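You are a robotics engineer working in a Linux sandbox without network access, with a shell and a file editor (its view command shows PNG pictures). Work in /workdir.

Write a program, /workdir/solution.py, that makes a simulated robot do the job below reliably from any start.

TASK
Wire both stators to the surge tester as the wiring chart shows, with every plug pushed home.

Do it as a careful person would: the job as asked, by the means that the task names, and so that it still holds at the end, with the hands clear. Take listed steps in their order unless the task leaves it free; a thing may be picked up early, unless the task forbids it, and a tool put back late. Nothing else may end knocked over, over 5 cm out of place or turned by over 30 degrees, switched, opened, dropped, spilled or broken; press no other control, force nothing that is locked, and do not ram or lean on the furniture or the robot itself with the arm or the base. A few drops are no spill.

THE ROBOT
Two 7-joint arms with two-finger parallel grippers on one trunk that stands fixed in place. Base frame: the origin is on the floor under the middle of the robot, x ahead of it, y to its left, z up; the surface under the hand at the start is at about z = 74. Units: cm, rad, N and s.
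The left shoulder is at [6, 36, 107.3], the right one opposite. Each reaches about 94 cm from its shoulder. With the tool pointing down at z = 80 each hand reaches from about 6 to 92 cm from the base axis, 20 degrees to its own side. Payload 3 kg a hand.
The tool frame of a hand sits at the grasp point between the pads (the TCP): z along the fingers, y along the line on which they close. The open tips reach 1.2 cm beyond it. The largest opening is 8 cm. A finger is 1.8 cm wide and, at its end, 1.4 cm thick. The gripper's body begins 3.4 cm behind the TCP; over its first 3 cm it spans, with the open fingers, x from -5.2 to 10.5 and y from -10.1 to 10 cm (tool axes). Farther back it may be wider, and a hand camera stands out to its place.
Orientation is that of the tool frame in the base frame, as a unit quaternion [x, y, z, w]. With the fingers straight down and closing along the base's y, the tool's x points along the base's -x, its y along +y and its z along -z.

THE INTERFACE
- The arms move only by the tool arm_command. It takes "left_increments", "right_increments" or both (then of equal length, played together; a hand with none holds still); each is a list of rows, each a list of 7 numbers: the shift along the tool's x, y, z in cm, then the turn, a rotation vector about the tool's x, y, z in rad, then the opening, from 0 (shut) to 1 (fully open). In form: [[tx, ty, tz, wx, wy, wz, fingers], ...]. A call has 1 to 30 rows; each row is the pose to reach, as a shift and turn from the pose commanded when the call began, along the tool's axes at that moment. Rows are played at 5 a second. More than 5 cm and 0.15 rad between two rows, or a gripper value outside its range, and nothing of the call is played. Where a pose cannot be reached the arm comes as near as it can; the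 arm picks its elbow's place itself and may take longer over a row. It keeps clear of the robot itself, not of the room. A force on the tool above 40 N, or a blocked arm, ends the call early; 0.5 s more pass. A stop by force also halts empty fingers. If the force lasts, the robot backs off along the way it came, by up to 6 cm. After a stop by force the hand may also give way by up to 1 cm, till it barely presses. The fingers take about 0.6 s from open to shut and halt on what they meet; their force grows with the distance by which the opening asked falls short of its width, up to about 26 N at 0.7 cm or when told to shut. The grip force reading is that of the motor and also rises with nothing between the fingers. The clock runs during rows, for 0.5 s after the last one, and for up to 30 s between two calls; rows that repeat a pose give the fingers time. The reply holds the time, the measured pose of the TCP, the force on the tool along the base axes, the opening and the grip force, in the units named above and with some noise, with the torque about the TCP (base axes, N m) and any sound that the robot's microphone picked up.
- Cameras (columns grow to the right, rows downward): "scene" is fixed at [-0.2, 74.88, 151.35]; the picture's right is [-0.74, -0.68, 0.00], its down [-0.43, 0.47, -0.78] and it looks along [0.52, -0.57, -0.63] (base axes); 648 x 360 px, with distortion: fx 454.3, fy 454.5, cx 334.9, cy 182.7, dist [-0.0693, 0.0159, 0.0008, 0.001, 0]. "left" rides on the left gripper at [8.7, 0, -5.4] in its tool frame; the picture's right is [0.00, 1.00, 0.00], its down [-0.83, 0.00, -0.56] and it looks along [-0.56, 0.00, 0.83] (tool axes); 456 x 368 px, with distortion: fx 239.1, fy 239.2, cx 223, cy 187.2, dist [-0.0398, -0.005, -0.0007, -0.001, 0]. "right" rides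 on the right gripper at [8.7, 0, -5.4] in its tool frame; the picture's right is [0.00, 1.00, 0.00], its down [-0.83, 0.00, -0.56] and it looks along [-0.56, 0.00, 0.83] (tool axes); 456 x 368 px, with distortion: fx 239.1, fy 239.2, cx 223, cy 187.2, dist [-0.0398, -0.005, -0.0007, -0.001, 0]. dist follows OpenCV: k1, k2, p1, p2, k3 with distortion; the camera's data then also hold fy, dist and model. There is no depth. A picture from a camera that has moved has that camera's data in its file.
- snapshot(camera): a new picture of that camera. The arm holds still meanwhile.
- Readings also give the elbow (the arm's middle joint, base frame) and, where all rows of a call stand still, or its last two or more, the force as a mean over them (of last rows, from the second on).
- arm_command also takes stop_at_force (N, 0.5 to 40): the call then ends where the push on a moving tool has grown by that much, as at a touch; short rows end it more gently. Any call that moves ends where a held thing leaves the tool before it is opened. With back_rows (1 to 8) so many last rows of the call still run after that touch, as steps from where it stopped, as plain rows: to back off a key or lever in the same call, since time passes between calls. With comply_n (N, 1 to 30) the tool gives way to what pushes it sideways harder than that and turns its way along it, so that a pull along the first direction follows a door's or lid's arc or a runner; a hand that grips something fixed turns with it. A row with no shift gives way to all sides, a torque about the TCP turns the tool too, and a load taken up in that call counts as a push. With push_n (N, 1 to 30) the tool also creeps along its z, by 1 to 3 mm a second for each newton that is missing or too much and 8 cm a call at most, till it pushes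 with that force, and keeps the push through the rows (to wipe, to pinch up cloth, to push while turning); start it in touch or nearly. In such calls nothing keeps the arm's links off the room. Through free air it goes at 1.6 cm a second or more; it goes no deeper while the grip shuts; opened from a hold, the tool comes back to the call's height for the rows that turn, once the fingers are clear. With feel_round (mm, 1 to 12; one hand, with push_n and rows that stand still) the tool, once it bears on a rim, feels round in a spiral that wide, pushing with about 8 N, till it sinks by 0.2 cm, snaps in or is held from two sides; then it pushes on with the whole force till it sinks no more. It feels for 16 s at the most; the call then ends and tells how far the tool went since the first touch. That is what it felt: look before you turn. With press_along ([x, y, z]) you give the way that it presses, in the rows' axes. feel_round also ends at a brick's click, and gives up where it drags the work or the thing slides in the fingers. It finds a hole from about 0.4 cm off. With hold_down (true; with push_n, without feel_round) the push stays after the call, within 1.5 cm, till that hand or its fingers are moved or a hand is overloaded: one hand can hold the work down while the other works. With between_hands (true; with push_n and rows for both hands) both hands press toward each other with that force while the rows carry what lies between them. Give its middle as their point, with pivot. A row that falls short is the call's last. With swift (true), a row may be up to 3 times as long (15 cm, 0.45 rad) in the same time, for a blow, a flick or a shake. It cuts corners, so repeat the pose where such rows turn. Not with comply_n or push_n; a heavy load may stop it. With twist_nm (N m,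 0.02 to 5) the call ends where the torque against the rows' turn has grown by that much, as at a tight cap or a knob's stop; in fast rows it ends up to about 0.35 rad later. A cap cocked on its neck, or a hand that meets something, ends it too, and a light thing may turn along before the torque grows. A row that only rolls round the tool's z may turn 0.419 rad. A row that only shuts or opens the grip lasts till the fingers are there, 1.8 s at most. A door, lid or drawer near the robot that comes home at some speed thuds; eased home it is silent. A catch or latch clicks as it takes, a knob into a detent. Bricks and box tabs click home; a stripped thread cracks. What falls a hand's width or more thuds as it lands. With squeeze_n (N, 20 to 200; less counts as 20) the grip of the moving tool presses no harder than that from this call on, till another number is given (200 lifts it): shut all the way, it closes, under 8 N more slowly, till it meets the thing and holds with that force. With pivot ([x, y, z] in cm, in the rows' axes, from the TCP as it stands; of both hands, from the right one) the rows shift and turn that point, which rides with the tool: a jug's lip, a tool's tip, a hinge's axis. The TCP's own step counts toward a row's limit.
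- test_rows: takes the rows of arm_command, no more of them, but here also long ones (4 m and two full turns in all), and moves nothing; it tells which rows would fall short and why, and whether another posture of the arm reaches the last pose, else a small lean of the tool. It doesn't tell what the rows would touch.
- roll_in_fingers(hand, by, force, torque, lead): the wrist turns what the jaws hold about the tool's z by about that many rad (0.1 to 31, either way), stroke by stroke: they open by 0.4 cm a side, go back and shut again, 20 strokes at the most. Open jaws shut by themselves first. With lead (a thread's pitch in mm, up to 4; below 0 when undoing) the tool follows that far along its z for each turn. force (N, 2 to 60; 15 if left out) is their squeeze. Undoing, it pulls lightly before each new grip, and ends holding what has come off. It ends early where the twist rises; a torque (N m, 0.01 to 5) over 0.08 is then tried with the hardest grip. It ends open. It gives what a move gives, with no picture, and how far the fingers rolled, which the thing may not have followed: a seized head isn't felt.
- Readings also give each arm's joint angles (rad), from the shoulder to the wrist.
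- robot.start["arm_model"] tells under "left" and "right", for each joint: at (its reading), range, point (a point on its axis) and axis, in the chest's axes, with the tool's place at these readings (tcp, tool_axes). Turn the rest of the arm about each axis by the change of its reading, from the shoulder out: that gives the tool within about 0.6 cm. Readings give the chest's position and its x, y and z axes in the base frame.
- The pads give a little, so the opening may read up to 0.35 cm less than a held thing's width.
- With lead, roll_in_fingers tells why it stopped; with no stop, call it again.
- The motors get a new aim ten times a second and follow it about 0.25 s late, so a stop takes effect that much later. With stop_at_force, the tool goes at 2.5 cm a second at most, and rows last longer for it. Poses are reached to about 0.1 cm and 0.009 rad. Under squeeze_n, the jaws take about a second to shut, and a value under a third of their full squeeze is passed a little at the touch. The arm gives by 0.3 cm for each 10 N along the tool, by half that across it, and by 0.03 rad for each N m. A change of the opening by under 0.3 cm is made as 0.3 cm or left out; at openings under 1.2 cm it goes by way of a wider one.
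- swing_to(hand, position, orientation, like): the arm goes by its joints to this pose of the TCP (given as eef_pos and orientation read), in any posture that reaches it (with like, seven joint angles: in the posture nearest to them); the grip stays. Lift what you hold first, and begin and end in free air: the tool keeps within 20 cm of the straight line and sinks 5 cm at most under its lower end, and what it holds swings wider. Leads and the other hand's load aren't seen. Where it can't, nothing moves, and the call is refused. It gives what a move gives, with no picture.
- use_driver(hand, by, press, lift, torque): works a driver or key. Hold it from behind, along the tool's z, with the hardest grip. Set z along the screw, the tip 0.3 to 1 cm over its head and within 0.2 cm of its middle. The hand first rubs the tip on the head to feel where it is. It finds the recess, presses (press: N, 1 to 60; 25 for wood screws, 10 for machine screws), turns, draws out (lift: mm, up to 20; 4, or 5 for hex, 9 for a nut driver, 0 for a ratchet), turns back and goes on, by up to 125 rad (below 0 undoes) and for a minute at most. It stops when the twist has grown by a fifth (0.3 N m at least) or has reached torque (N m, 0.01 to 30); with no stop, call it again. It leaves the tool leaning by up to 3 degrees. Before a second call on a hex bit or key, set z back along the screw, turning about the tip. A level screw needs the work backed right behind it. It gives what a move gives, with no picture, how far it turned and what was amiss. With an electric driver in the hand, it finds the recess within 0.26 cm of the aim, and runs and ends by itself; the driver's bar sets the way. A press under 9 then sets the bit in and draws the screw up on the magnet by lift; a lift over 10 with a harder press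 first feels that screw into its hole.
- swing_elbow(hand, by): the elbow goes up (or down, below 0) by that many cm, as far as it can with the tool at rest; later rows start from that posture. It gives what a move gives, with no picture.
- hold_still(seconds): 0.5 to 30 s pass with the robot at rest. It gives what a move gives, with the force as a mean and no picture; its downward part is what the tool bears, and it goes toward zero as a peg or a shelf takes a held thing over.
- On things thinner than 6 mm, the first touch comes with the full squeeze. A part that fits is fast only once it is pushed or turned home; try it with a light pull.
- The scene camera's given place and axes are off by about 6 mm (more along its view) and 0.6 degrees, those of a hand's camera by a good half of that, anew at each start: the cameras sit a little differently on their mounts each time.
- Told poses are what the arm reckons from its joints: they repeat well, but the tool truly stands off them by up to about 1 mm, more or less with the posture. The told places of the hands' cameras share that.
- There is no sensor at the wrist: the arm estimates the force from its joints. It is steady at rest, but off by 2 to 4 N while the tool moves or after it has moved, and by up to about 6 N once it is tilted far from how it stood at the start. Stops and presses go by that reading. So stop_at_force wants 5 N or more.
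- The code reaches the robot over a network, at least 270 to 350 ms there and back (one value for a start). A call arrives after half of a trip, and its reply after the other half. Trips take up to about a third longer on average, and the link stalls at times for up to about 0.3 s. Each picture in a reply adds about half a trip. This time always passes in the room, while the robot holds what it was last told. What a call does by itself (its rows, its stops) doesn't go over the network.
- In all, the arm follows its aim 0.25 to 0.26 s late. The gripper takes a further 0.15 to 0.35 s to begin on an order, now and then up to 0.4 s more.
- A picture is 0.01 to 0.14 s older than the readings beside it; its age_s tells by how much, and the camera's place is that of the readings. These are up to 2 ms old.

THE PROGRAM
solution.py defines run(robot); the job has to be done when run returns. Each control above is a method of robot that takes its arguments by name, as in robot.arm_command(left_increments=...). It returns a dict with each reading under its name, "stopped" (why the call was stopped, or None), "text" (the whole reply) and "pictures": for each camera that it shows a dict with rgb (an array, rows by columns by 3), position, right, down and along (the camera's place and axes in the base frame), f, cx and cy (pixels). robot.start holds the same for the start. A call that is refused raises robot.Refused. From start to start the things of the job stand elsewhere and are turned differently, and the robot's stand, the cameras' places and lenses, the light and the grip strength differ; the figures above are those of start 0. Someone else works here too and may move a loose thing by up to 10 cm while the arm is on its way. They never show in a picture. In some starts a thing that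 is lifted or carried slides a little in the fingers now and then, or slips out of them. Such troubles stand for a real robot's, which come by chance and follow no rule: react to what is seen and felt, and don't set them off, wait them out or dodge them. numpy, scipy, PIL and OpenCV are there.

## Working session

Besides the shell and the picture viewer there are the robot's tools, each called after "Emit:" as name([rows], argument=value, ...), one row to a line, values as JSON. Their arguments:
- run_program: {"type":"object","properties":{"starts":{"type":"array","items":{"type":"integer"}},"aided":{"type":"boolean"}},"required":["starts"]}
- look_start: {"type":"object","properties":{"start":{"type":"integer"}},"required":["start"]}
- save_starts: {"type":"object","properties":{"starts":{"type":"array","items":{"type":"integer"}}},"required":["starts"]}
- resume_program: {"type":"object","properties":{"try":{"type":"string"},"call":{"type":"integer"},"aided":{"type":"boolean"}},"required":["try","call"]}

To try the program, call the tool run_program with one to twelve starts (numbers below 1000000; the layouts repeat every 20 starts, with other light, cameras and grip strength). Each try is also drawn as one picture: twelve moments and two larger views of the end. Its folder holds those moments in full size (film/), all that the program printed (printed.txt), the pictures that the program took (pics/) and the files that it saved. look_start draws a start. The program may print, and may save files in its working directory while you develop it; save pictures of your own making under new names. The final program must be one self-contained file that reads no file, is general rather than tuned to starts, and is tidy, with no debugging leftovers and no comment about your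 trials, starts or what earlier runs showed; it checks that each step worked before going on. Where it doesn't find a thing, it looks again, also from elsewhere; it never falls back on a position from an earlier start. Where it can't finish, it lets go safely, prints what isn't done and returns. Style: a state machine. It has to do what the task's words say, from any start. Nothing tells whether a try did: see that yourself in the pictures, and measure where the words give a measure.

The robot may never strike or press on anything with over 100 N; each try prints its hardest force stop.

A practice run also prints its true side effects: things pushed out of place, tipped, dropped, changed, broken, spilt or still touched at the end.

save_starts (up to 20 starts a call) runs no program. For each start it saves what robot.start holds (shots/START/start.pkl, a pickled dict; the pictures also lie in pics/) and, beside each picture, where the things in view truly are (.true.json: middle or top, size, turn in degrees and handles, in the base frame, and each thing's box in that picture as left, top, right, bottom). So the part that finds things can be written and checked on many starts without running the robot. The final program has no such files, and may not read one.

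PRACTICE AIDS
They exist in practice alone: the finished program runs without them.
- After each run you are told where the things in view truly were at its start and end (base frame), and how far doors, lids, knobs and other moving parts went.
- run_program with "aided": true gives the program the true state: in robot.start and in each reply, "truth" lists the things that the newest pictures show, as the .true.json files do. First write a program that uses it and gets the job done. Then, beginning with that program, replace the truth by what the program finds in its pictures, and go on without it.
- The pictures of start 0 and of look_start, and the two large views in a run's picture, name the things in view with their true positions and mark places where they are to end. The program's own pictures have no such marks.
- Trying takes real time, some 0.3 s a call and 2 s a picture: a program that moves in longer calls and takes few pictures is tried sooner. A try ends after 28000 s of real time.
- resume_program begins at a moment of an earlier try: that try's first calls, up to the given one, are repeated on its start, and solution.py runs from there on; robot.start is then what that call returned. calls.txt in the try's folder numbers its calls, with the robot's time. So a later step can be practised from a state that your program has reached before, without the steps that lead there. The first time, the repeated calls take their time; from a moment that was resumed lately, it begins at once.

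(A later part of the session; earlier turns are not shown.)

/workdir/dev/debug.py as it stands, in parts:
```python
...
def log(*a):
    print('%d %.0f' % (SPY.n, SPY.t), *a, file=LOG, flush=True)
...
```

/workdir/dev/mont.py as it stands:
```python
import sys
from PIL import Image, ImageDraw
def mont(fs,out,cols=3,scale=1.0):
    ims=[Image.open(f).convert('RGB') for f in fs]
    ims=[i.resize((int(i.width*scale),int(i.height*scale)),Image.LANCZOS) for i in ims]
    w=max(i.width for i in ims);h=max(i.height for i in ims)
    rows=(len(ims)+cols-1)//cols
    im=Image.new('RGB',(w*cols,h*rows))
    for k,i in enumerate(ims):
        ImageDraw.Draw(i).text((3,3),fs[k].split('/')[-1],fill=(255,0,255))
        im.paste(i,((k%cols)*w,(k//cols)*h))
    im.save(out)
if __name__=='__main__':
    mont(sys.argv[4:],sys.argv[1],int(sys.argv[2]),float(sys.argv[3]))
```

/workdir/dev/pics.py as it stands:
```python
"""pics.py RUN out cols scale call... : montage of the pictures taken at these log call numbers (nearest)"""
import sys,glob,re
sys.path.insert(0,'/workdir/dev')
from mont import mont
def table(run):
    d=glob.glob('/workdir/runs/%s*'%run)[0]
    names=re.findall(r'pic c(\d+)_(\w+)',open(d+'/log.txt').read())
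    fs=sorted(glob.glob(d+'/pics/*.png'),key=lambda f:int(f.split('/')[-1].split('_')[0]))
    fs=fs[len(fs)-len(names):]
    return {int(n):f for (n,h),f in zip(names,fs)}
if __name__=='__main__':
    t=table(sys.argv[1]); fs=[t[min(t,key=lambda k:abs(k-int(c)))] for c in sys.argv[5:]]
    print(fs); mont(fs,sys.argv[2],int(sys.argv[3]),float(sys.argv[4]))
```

View /workdir/dev/m.png

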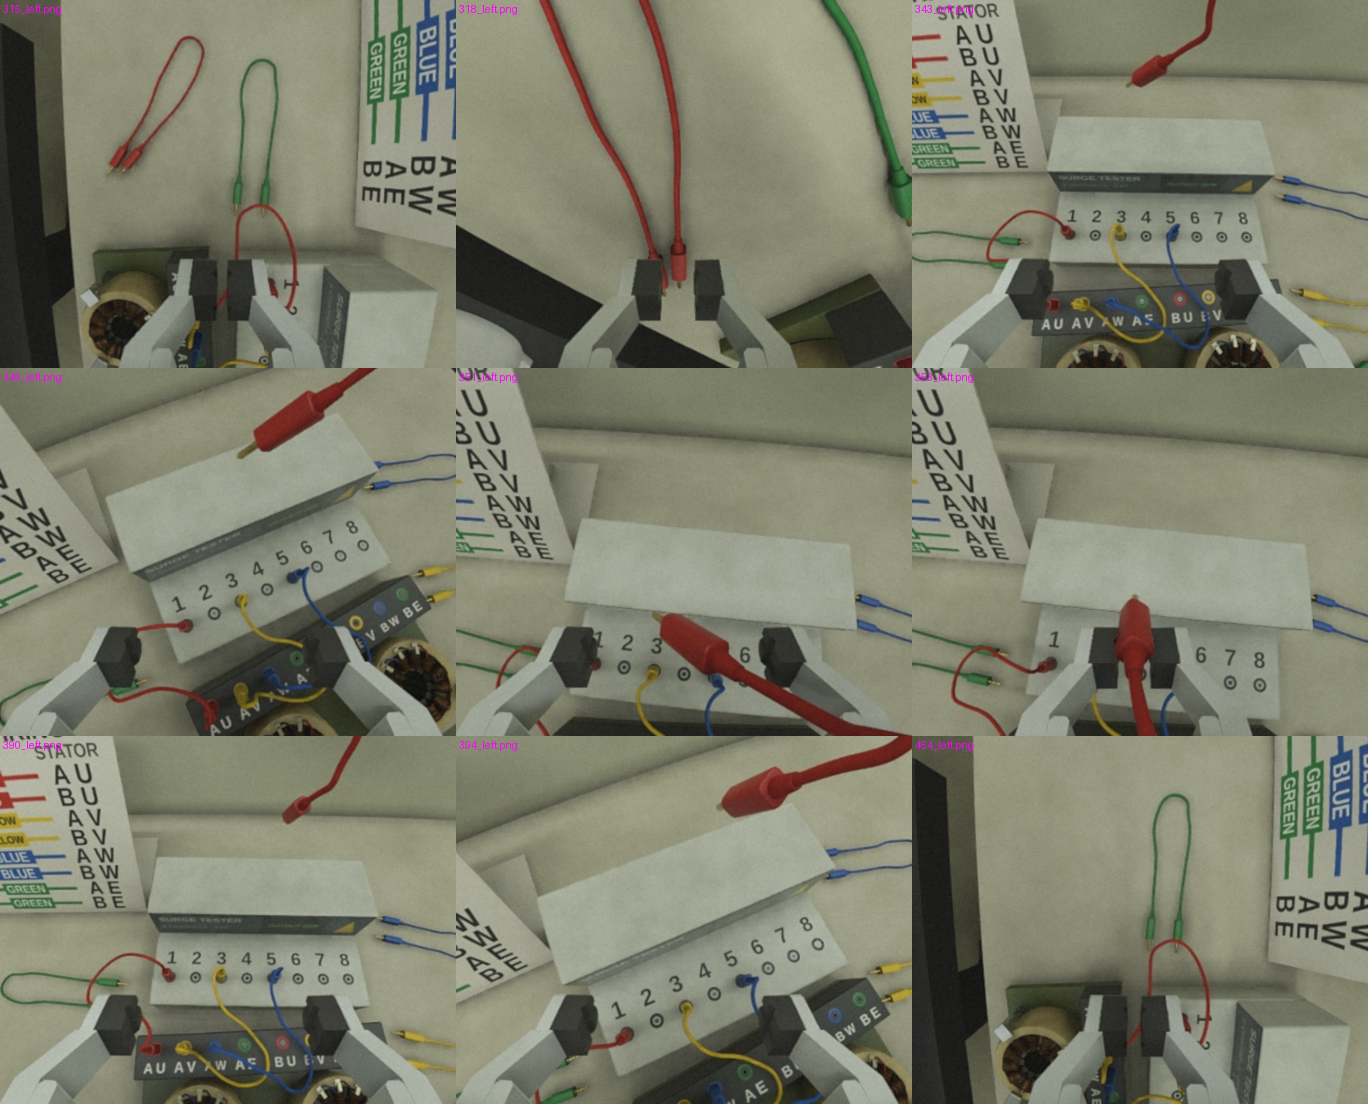

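```bash
cd /workdir; awk '$1>=690 && $1<=745' runs/020_start31/log.txt | cut -c1-210 | grep -v " pic "; ls runs/020_start31 runs/020_start31/film; sed -n '715,722p' runs/020_start31/calls.txt | cut -c1-250
```

```text
690 1321    grip left 0 -> 1.14 25.3 [ 58.38   2.45 102.07] F [-1.   1.7 -0.8]
691 1321    held left [-0.09 -0.    1.05] ax[-0.4  -0.    0.92] s0.94 w 1.14  ('centre', array([ 58.79,   2.58, 100.69]), 'tilt 4', None)
691 1321 STATE take_stock (5, 6, 'blue')
692 1323 STATE bring_down (5, 6, 'blue')
694 1330 STATE plug_in (5, 6, 'blue')
698 1336    cords left ('tester', 5) [ 74.42 -11.11  78.98] 903 nearest 0.70
700 1342    feel left [-0.  -0.  -2.4] True at [ 75.34 -11.18  83.16] F [-2.1  1.4 -0.1] tip [ 1.25 -0.07 -0.13] ([74.5, -7.3, 80.1], 0)
701 1342    held left [-0.21 -0.    0.95] ax[-0.58 -0.    0.81] s0.57 w 1.14 pinned ('centre', array([ 75.43, -11.18,  81.81]), 'tilt 12', None)
702 1344    touched True [-0.04 -0.    0.94] ax[-0.4  -0.    0.92] s0.00
709 1360    swept 2
711 1365    feel left [-0.  -0.  -1.9] True at [ 74.08 -11.15  82.59] F [-0.6  2.2  1.6] tip [-0.01 -0.03 -0.57] ([74.5, -7.3, 80.1], 0)
712 1367    press 12  tip [-0.   -0.04 -1.12] F [-4.1  3.9 10.6] ([74.5, -7.3, 80.1], 0)
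713 1369    heard snap
713 1369    press 23  tip [-0.   -0.03 -1.84] F [-5.5  5.3 19.8] ([74.5, -7.3, 80.1], 1)
714 1372    press 23  tip [-0.01 -0.03 -1.84] F [-3.4  2.  22.3] ([74.5, -7.3, 80.1], 0)
715 1373    INSERT (5, 6, 'blue') miss [0. 0. 0.] depth 1.84 True F [ 1.7 -2.5  8.2] None
716 1375    grip left 2.4 -> 2.42 0.0 [ 73.99 -11.12  81.33] F [-1.6  0.6  0.6]
717 1378    STOPPED stopped in row 9 (left hand): the force on the tool passed its limit at 54 N (the readings None
717 1378    FAILURE stopped in row 9 (left hand): the force on the tool passed its limit at 54 N (the readings are from 
717 1378 STATE take_stock (5, 6, 'blue')
718 1379 STATE plug_in (5, 6, 'blue')
719 1381    STOPPED stopped in row 5 (right hand): the force on the tool passed its limit at 40 N (the reading None
719 1381    FAILURE stopped in row 5 (right hand): the force on the tool passed its limit at 40 N (the readings are from
719 1381 STATE take_stock (5, 6, 'blue')
720 1382 STATE plug_in (5, 6, 'blue')
721 1384    STOPPED stopped in row 3 (right hand): the force on the tool passed its limit at 42 N (the reading None
721 1384    FAILURE stopped in row 3 (right hand): the force on the tool passed its limit at 42 N (the readings are from
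721 1384 STATE take_stock (5, 6, 'blue')
722 1385 STATE plug_in (5, 6, 'blue')
723 1386    STOPPED stopped in row 2 (right hand): the force on the tool passed its limit at 40 N (the reading None
723 1386    FAILURE stopped in row 2 (right hand): the force on the tool passed its limit at 40 N (the readings are from
723 1386 STATE take_stock (5, 6, 'blue')
724 1388 STATE plug_in (5, 6, 'blue')
725 1389    STOPPED stopped in row 3 (right hand): the force on the tool passed its limit at 40 N (the reading None
725 1389    FAILURE stopped in row 3 (right hand): the force on the tool passed its limit at 40 N (the readings are from
725 1389 STATE take_stock (5, 6, 'blue')
726 1390 STATE plug_in (5, 6, 'blue')
727 1392    STOPPED stopped in row 2 (left hand): the force on the tool passed its limit at 40 N (the readings None
727 1392    FAILURE stopped in row 2 (left hand): the force on the tool passed its limit at 40 N (the readings are from 
727 1392 STATE take_stock (5, 6, 'blue')
728 1393 STATE plug_in (5, 6, 'blue')
729 1394    STOPPED stopped in row 2 (left hand): the force on the tool passed its limit at 40 N (the readings None
729 1394    FAILURE stopped in row 2 (left hand): the force on the tool passed its limit at 40 N (the readings are from 
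729 1394 STATE take_stock (5, 6, 'blue')
730 1396 STATE plug_in (5, 6, 'blue')
731 1397    STOPPED stopped in row 2 (left hand): the force on the tool passed its limit at 40 N (the readings None
731 1397    FAILURE stopped in row 2 (left hand): the force on the tool passed its limit at 40 N (the readings are from 
731 1397 STATE take_stock (5, 6, 'blue')
732 1398 STATE plug_in (5, 6, 'blue')
733 1399    STOPPED stopped in row 2 (left hand): the force on the tool passed its limit at 40 N (the readings None
733 1399    FAILURE stopped in row 2 (left hand): the force on the tool passed its limit at 40 N (the readings are from 
733 1399 STATE take_stock (5, 6, 'blue')
734 1401 STATE plug_in (5, 6, 'blue')
735 1402    SHORT right [ 0.77 -1.34  0.  ] 4 deg goal [ 64.29 -15.13  96.52] [-0.869, 0.709, 1.299, 2.084, -1.183, 0.801, -2.026] t: 1402.2 left_eef_pos: [63.23, -6.38, 93.32] left_orientation: [0.948, -0.084,
736 1402    row fixture [6] [0.33 0.46 0.   0.  ]
737 1404    STOPPED stopped in row 3 (right hand): the force on the tool passed its limit at 43 N (the reading None
737 1404    FAILURE stopped in row 3 (right hand): the force on the tool passed its limit at 43 N (the readings are from
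737 1404 STATE take_stock (5, 6, 'blue')
738 1405 STATE plug_in (5, 6, 'blue')
739 1407    SHORT right [ 0.4  -0.96 -0.22] 1 deg goal [ 64.62 -14.67  96.52] [-0.826, 0.672, 1.26, 2.087, -1.222, 0.775, -1.99] t: 1406.8 left_eef_pos: [63.19, -5.7, 92.49] left_orientation: [0.942, -0.087, 0.
740 1407    row fixture [6] [-0.04 -0.    0.    0.  ]
741 1409    STOPPED stopped in row 3 (right hand): the force on the tool passed its limit at 40 N (the reading None
741 1409    FAILURE stopped in row 3 (right hand): the force on the tool passed its limit at 40 N (the readings are from
741 1409 STATE take_stock (5, 6, 'blue')
742 1410 STATE plug_in (5, 6, 'blue')
744 1412    row fixture [6] [ 0.01 -0.01  0.    0.  ]
745 1413    STOPPED stopped in row 3 (right hand): the force on the tool passed its limit at 40 N (the reading None
745 1413    FAILURE stopped in row 3 (right hand): the force on the tool passed its limit at 40 N (the readings are from
745 1413 STATE take_stock (5, 6, 'blue')
runs/020_start31:
calls.txt
film
film.png
log.txt
pics
printed.txt
solution.py
states.pkl

runs/020_start31/film:
00_0s.png
01_45s.png
02_99s.png
03_149s.png
04_237s.png
05_337s.png
06_520s.png
07_717s.png
08_889s.png
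09_1043s.png
10_1285s.png
11_1493s.png
715 1373.2 s arm_command
716 1374.9 s arm_command
717 1377.5 s arm_command
718 1378.8 s hold_still
719 1381.1 s arm_command
720 1382.4 s hold_still
721 1383.8 s arm_command
722 1385.1 s hold_still
```

View /workdir/runs/020_start31/film.png

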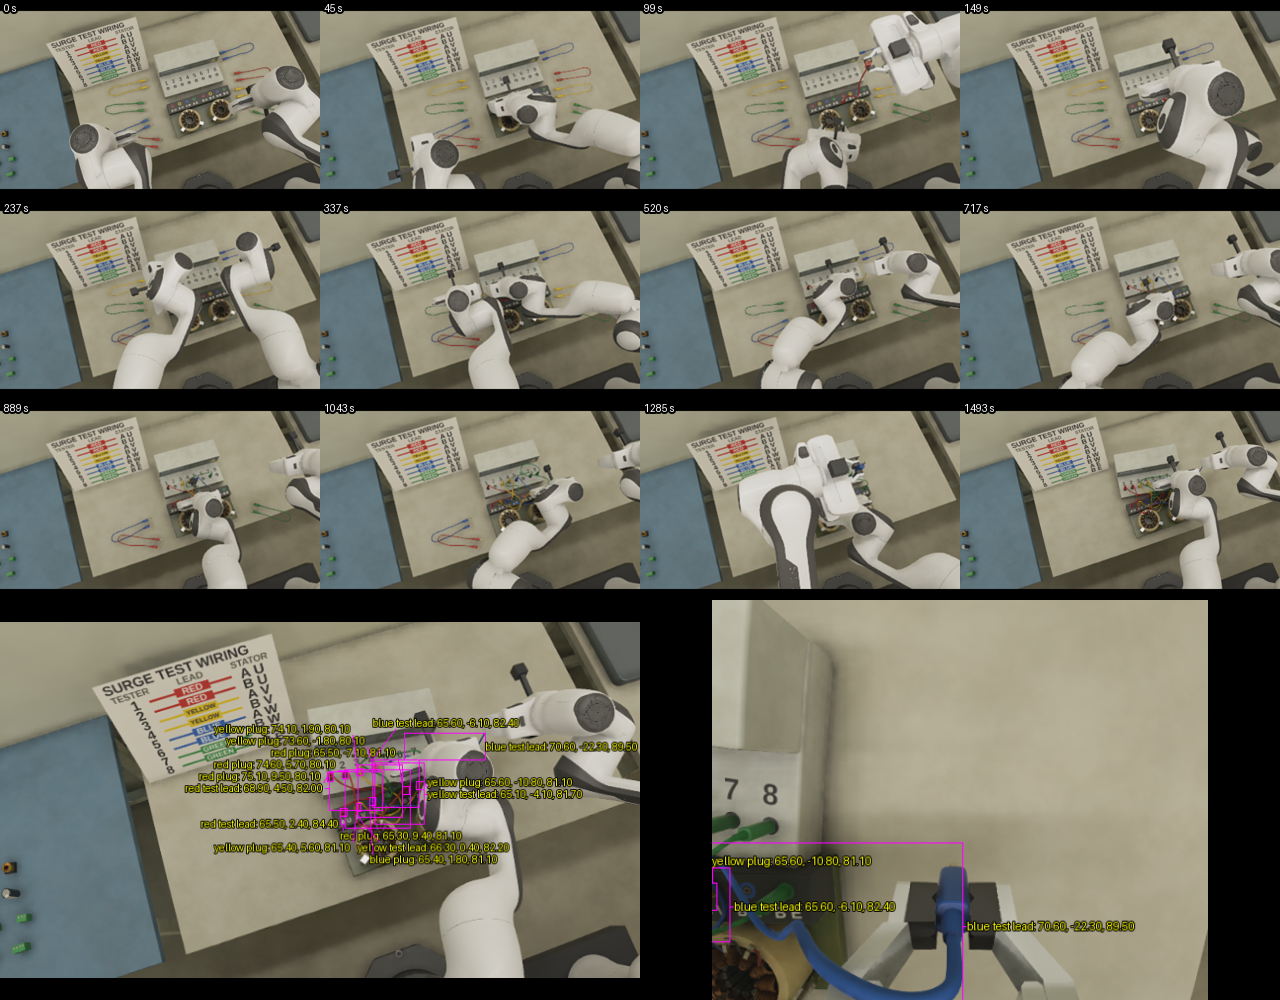

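```bash
cd /workdir; python3 dev/pics.py 020_start31 dev/m.png 3 1 696 698 701 736 740 744 769 772 779;  awk '$1>=762' runs/020_start31/log.txt | cut -c1-210 | grep -v " pic "
```

```text
['/workdir/runs/020_start31/pics/755_left.png', '/workdir/runs/020_start31/pics/757_left.png', '/workdir/runs/020_start31/pics/760_left.png', '/workdir/runs/020_start31/pics/796_right.png', '/workdir/runs/020_start31/pics/800_right.png', '/workdir/runs/020_start31/pics/804_right.png', '/workdir/runs/020_start31/pics/831_right.png', '/workdir/runs/020_start31/pics/833_right.png', '/workdir/runs/020_start31/pics/839_right.png']
762 1435 STATE plug_in (5, 6, 'blue')
764 1437    row fixture [6] [-0.04 -0.01  0.    0.  ]
765 1439    SHORT right [ 0.63 -0.12  1.02] 5 deg goal [ 64.58 -14.67  86.72] [-0.651, 0.77, 1.021, 2.058, -1.384, 0.63, -1.819] t: 1439.4 left_eef_pos: [64.57, -3.12, 87.28] left_orientation: [0.921, -0.125, 0
766 1439    row fixture [6] [-0.  0.  0.  0.]
766 1439    cords right ('fixture', 6) [ 65.6  -14.7   80.09] 365 nearest 2.04
767 1441    STOPPED stopped in row 3 (right hand): the force on the tool passed its limit at 45 N (the reading None
767 1441    FAILURE stopped in row 3 (right hand): the force on the tool passed its limit at 45 N (the readings are from
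767 1441 STATE take_stock (5, 6, 'blue')
768 1443 STATE plug_in (5, 6, 'blue')
770 1444    row fixture [6] [ 0.04 -0.01  0.    0.  ]
771 1447    SHORT right [ 0.27 -0.1   0.55] 3 deg goal [ 64.61 -14.67  86.72] [-0.628, 0.757, 1.0, 2.065, -1.41, 0.632, -1.813] t: 1447.1 left_eef_pos: [63.85, -3.64, 86.71] left_orientation: [0.916, -0.141, 0.
772 1447    row fixture [6] [0.   0.01 0.   0.  ]
772 1447    cords right ('fixture', 6) [ 65.63 -14.7   80.09] 335 nearest 2.10
773 1449    SHORT right [ 0.48 -0.    0.55] 3 deg goal [ 64.06 -14.66  86.27] [-0.614, 0.752, 0.99, 2.068, -1.412, 0.642, -1.787] t: 1449.2 left_eef_pos: [63.76, -3.46, 86.3] left_orientation: [0.912, -0.146, 0
774 1452    feel right [-0.  -0.  -2.4] True at [ 64.45 -14.82  86.13] F [1.2 0.  1.4] tip [-1.06  0.07  1.61] ([65.6, -10.8, 81.1], 1)
777 1457    feel right [-0.  -0.  -2.4] True at [ 64.94 -16.04  85.68] F [-3.1 -4.8  3.2] tip [-0.5  -1.34  1.16] None
778 1457    held right None w 1.12 pinned None
779 1458    touched False [-0.7   0.01  2.19] ax[-0.4  -0.01  0.92] s0.00
779 1458    FAILURE a plug would not go in
779 1458 STATE take_stock (5, 6, 'blue')
780 1460 STATE unplug (5, 6, 'blue')
781 1462    SHORT left [-0.16 -1.26 -0.97] 2 deg goal [63.41 -4.15 94.  ] [-2.04, -0.593, 2.74, 2.032, 0.531, -0.188, -3.196] t: 1462.4 left_eef_pos: [63.25, -5.41, 93.03] left_orientation: [0.912, -0.157, 0.37
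783 1467    STOPPED stopped in row 5 (left hand): the force on the tool passed its limit at 40 N (the readings None
783 1467    FAILURE stopped in row 5 (left hand): the force on the tool passed its limit at 40 N (the readings are from 
783 1467 STATE take_stock (5, 6, 'blue')
784 1468 STATE unplug (5, 6, 'blue')
786 1472    SHORT left [0.13 0.56 0.49] 1 deg goal [ 71.44 -11.11  86.82] [-1.951, -1.084, 2.379, 1.321, 0.541, 0.627, -2.663] t: 1472.0 left_eef_pos: [71.57, -10.55, 87.31] left_orientation: [0.975, 0.004, 0.2
787 1474    STOPPED stopped in row 6 (left hand): the force on the tool changed by as much as was asked; the c 8
788 1476    grip left 0 -> 0.0 20.7 [ 72.26 -10.66  85.85] F [-2.   0.4  1.5]
789 1477    grip left 2.4 -> 2.34 0.0 [ 72.22 -10.74  86.  ] F [-2.2 -0.2  3.2]
790 1478    FAILURE a plug could not be pulled out
790 1478 STATE take_stock (5, 6, 'blue')
791 1480 STATE unplug (5, 6, 'blue')
795 1488    STOPPED stopped in row 7 (left hand): the force on the tool changed by as much as was asked; the c 8
796 1490    grip left 0 -> 0.0 20.7 [ 72.26 -11.07  85.41] F [-3.2 -0.4  0.1]
797 1491    grip left 2.4 -> 2.35 0.0 [ 72.28 -11.15  85.55] F [-2.1 -1.7  1.6]
798 1493 GIVEUP a plug could not be pulled out
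```

View /workdir/dev/m.png

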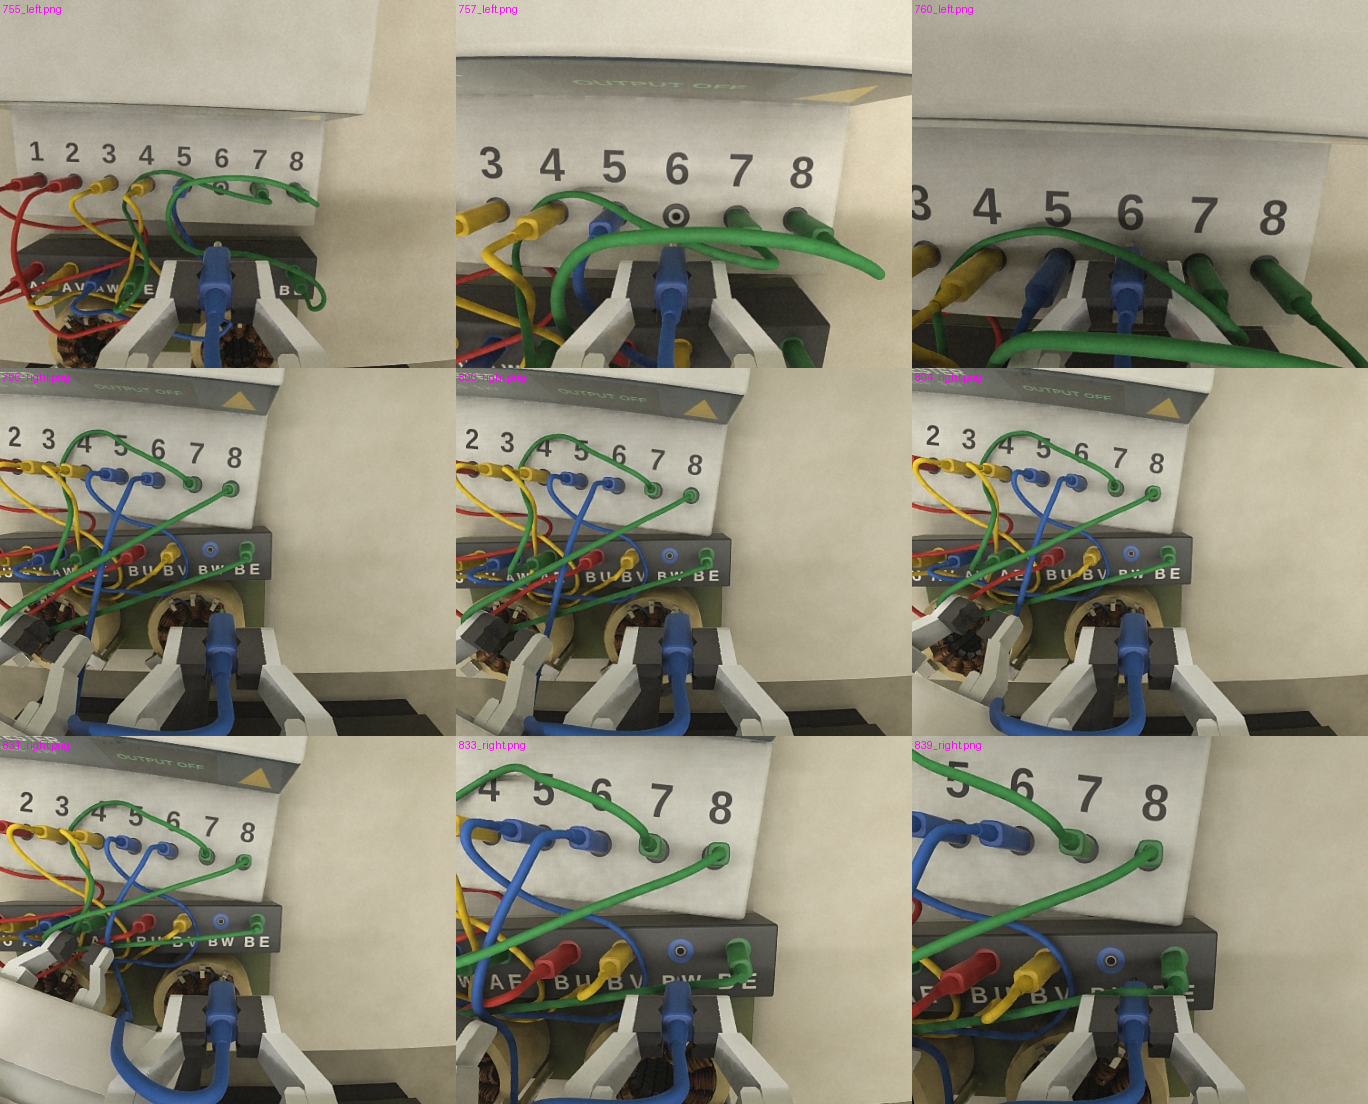

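```bash
cd /workdir; cat > dev/grips.py <<'E'
import re,sys,glob,numpy as np
for run in sys.argv[1:]:
  for d in sorted(glob.glob('/workdir/runs/%s*/log.txt'%run)):
    print('==',d.split('/')[-2]); cur=None; second=0
    for l in open(d):
        if 'STATE pick_up' in l: second=0; back=l.split('back ')[1].split()[0]
        if 'STATE hand_over' in l: second=1
        m=re.search(r"located \[(.*?)\] ax\[(.*?)\] s([\d.]+).*tilt (\d+)",l)
        if m and float(m[3])>0.7:
            if cur: print(cur)
            ax=np.array(m[2].split(),float); cur='%4s b%s %s ax %5.2f %5.2f t%2s'%(l.split()[0],back,'2nd' if second else '1st',ax[0],ax[1],m[4])
        m=re.search(r"held (\w+) (None|\[(.*?)\] ax\[(.*?)\] s[\d.]+) w ([\d.]+)  ",l)
        if m and cur:
            if m[2]=='None': cur+=' | %s w%s None'%(m[1][0],m[5])
            else:
                p=np.array(m[3].split(),float)-[-.1,0,1]; a=np.array(m[4].split(),float)
                cur+=' | %s w%s d%5.2f %5.2f a%3.0f'%(m[1][0],m[5],p[0],p[2],np.degrees(np.arctan2(-a[0],a[2]))-26)
        if 'FAILURE' in l and cur: cur+=' FAIL'
    print(cur)
E
python3 dev/grips.py 020_start20 020_start25 020_start31; python3 dev/grips.py 020_start30 | head -22
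```

```text
== 020_start20
  46 b0.3 1st ax  0.01  0.03 t 2
  53 b0.3 1st ax -0.00  0.03 t 2 | l w1.14 d-0.18  0.24 a -1
  68 b0.3 2nd ax  0.09 -0.39 t24 | r w1.14 d 0.19  0.04 a -7
 125 b0.3 1st ax -0.01 -0.02 t 1 | r w1.14 d 0.53  0.04 a -0 | r w1.11 d 0.28  0.32 a -2
 150 b0.3 2nd ax  0.10  0.33 t20 | l w1.14 d 0.31 -0.11 a -3
 227 b0.3 1st ax  0.01 -0.04 t 3 | r w1.17 d 0.31  0.00 a -1
 243 b0.3 2nd ax -0.13  0.44 t27 | l w1.14 d 0.02  0.38 a -2
 334 b0.3 1st ax  0.03 -0.05 t 4 | r w1.17 d 0.14  0.01 a -0
 352 b0.3 2nd ax -0.14  0.38 t24 | l w1.14 d-0.03  0.15 a -4
 433 b0.3 1st ax -0.01  0.07 t 4 | l w1.14 d 0.18  0.00 a -3
 449 b0.3 2nd ax -0.18 -0.43 t28 | r w1.11 d-0.13  0.14 a -3
 524 b0.3 1st ax  0.01 -0.03 t 2 | r w1.14 d 0.17  0.00 a  0
 540 b0.3 2nd ax  0.02  0.40 t23 | l w1.17 d 0.32 -0.11 a -3
 608 b0.3 1st ax  0.03  0.08 t 5 | l w1.14 d 0.18  0.01 a -3
 624 b0.3 2nd ax -0.08 -0.37 t22 | r w1.14 d-0.22 -0.19 a  5
 701 b0.3 1st ax -0.03  0.06 t 4 | l w1.14 d 0.30  0.05 a -0
 717 b0.3 2nd ax  0.20 -0.31 t21 | r w1.14 d-0.11  0.19 a -6
== 020_start25
  46 b0.3 1st ax -0.04  0.06 t 4 | l w1.13 d-0.07 -0.06 a -2
  63 b0.3 2nd ax  0.08 -0.41 t24 | r w1.13 d 0.24 -0.04 a -6
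 130 b0.3 1st ax  0.01 -0.07 t 4 | r w1.13 d-0.31 -0.02 a -2
 148 b0.3 2nd ax -0.11  0.41 t25 | l w1.13 d 0.01 -0.02 a -4
 210 b0.3 1st ax -0.02  0.09 t 5 | l w1.13 d 0.03 -0.09 a -4
 228 b0.3 2nd ax -0.13 -0.46 t29 | r w1.13 d 0.28 -0.17 a  1 | l w1.22 d 0.58  0.46 a  4 FAIL
 309 b0.3 1st ax  0.02  0.05 t 3 | l w1.13 d 0.21  0.22 a -1
 327 b0.3 2nd ax -0.17 -0.40 t26 | r w1.13 d 0.07 -0.16 a -1
 388 b0.3 1st ax  0.01 -0.06 t 3 | r w1.13 d-0.14 -0.03 a -2
 404 b0.3 2nd ax -0.15  0.48 t30 | l w1.13 d 0.59  0.19 a  2 | l w1.16 d 0.69  0.11 a  9 | l w1.07 None FAIL
 429 b0.3 2nd ax -0.16  0.36 t23
 436 b0.3 2nd ax  0.20  0.28 t20 | l w1.13 d 0.12 -0.75 a  0 | l w1.13 d-0.30  0.01 a -4
 508 b0.3 1st ax -0.04  0.06 t 4 | l w1.13 d-0.04 -0.06 a -0
 527 b0.3 2nd ax  0.14 -0.36 t23 | r w1.13 d 0.01 -0.07 a -5
 591 b0.3 1st ax -0.06 -0.07 t 5 | r w1.13 d-0.05 -0.09 a -3
 607 b0.3 2nd ax  0.05  0.48 t29 | l w1.13 d 0.28 -0.03 a -7 | l w1.13 d-0.41 -0.01 a -7 | l w1.13 d 0.29 -0.11 a 10 FAIL
 631 b0.3 2nd ax  0.04  0.36 t21 | l w1.16 d 0.29 -0.24 a -4 FAIL FAIL FAIL FAIL FAIL FAIL FAIL FAIL FAIL FAIL FAIL FAIL FAIL FAIL FAIL FAIL FAIL FAIL FAIL FAIL
== 020_start31
  48 b0.3 1st ax  0.07  0.01 t 4 | l w1.22 d 0.64  0.23 a  7 FAIL
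  60 b0.3 1st ax  0.02  0.04 t 3 | l w1.14 d-0.16  0.10 a -2
  79 b0.3 2nd ax -0.14 -0.42 t26 | r w1.14 d 0.10 -0.08 a -1
 138 b0.3 1st ax  0.04 -0.03 t 3 | r w1.12 d-0.08  0.23 a  0
 155 b0.3 2nd ax -0.10  0.42 t26 | l w1.14 d 0.21  0.22 a -4
 218 b0.3 1st ax  0.03  0.03 t 2 | l w1.12 d-0.25  0.43 a -1
 237 b0.3 2nd ax -0.17 -0.48 t30 | r w1.14 d 0.62  0.19 a  3 | r w1.09 None FAIL
 256 b0.3 2nd ax -0.16 -0.38 t24 | r w1.14 d 0.35 -0.23 a  0
 314 b0.3 1st ax  0.01  0.03 t 2
 321 b0.3 1st ax -0.01  0.05 t 3 | l w1.14 d 0.18  0.09 a -3
 337 b0.3 2nd ax -0.16 -0.39 t25 | r w1.14 d-0.01 -0.02 a -2
 400 b0.3 1st ax  0.01 -0.02 t 1 | r w1.14 d 0.01  0.31 a  3
 419 b0.3 2nd ax  0.10  0.36 t22 | l w1.15 d 0.26  0.03 a -3 | l w1.14 d 0.07  0.03 a -3
 509 b0.3 2nd ax  0.11 -0.37 t23 | r w1.14 d 0.30  0.03 a -5
 586 b0.3 1st ax  0.00 -0.07 t 4 | r w1.14 d 0.10 -0.16 a -2
 604 b0.3 2nd ax -0.15  0.43 t27 | l w1.15 d 0.28 -0.51 a -0 | l w1.14 d 0.05  0.34 a -2
 669 b0.3 1st ax  0.01 -0.06 t 3 | r w1.14 d-0.14  0.12 a -3
 687 b0.3 2nd ax -0.10  0.41 t25 | l w1.14 d 0.01  0.05 a -3 FAIL FAIL FAIL FAIL FAIL FAIL FAIL FAIL FAIL FAIL FAIL FAIL FAIL FAIL FAIL FAIL FAIL FAIL FAIL FAIL
== 020_start30
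  50 b0.3 1st ax -0.03  0.03 t 2 | l w1.13 d 0.09  0.16 a -3
  66 b0.3 2nd ax  0.12 -0.38 t24 | r w1.1 d 0.16  0.05 a -2
 127 b0.3 1st ax  0.05 -0.02 t 3 | r w1.22 d 0.26  0.55 a  2 FAIL
 139 b0.3 1st ax  0.02 -0.05 t 3 | r w1.13 d 0.01 -0.05 a -1
 155 b0.3 2nd ax -0.11  0.41 t25 | l w1.13 d 0.02  0.07 a -2
 213 b0.3 1st ax  0.04 -0.03 t 3 | r w1.13 d-0.22  0.42 a  0
 229 b0.3 2nd ax -0.12  0.39 t24 | l w1.13 d 0.14  0.05 a -0
 288 b6.5 1st ax  0.03 -0.03 t 2 | r w1.13 d-0.07 -0.01 a -2
 304 b6.5 2nd ax  0.29  0.58 t40 | l w1.25 d 0.91  0.00 a -1 FAIL
 316 b6.5 2nd ax  0.30  0.54 t38 | l w1.28 d 0.70 -0.01 a -5 FAIL
 328 b6.5 2nd ax  0.29  0.56 t39 | l w1.25 d 0.89 -0.10 a -5 FAIL
 340 b6.5 2nd ax  0.30  0.54 t38 FAIL FAIL FAIL
 427 b0.3 1st ax -0.01  0.05 t 3 | l w1.13 d 0.18  0.11 a -2
 445 b0.3 2nd ax -0.17 -0.39 t25 | r w1.13 d-0.02  0.00 a -3
 502 b0.3 1st ax  0.06 -0.02 t 3 | r w1.25 d-0.25  0.31 a  3 FAIL
 514 b0.3 1st ax  0.01 -0.04 t 3 | r w1.13 d 0.13 -0.01 a -0
 532 b0.3 2nd ax -0.19  0.38 t25 | l w1.13 d 0.13 -0.15 a -4
 596 b-0.5 1st ax -0.80 -0.14 t54
 603 b-0.5 1st ax -0.52  0.61 t54
 610 b-0.5 1st ax  0.25  0.79 t56 FAIL
 679 b-0.5 1st ax  0.31  0.70 t50 FAIL
```

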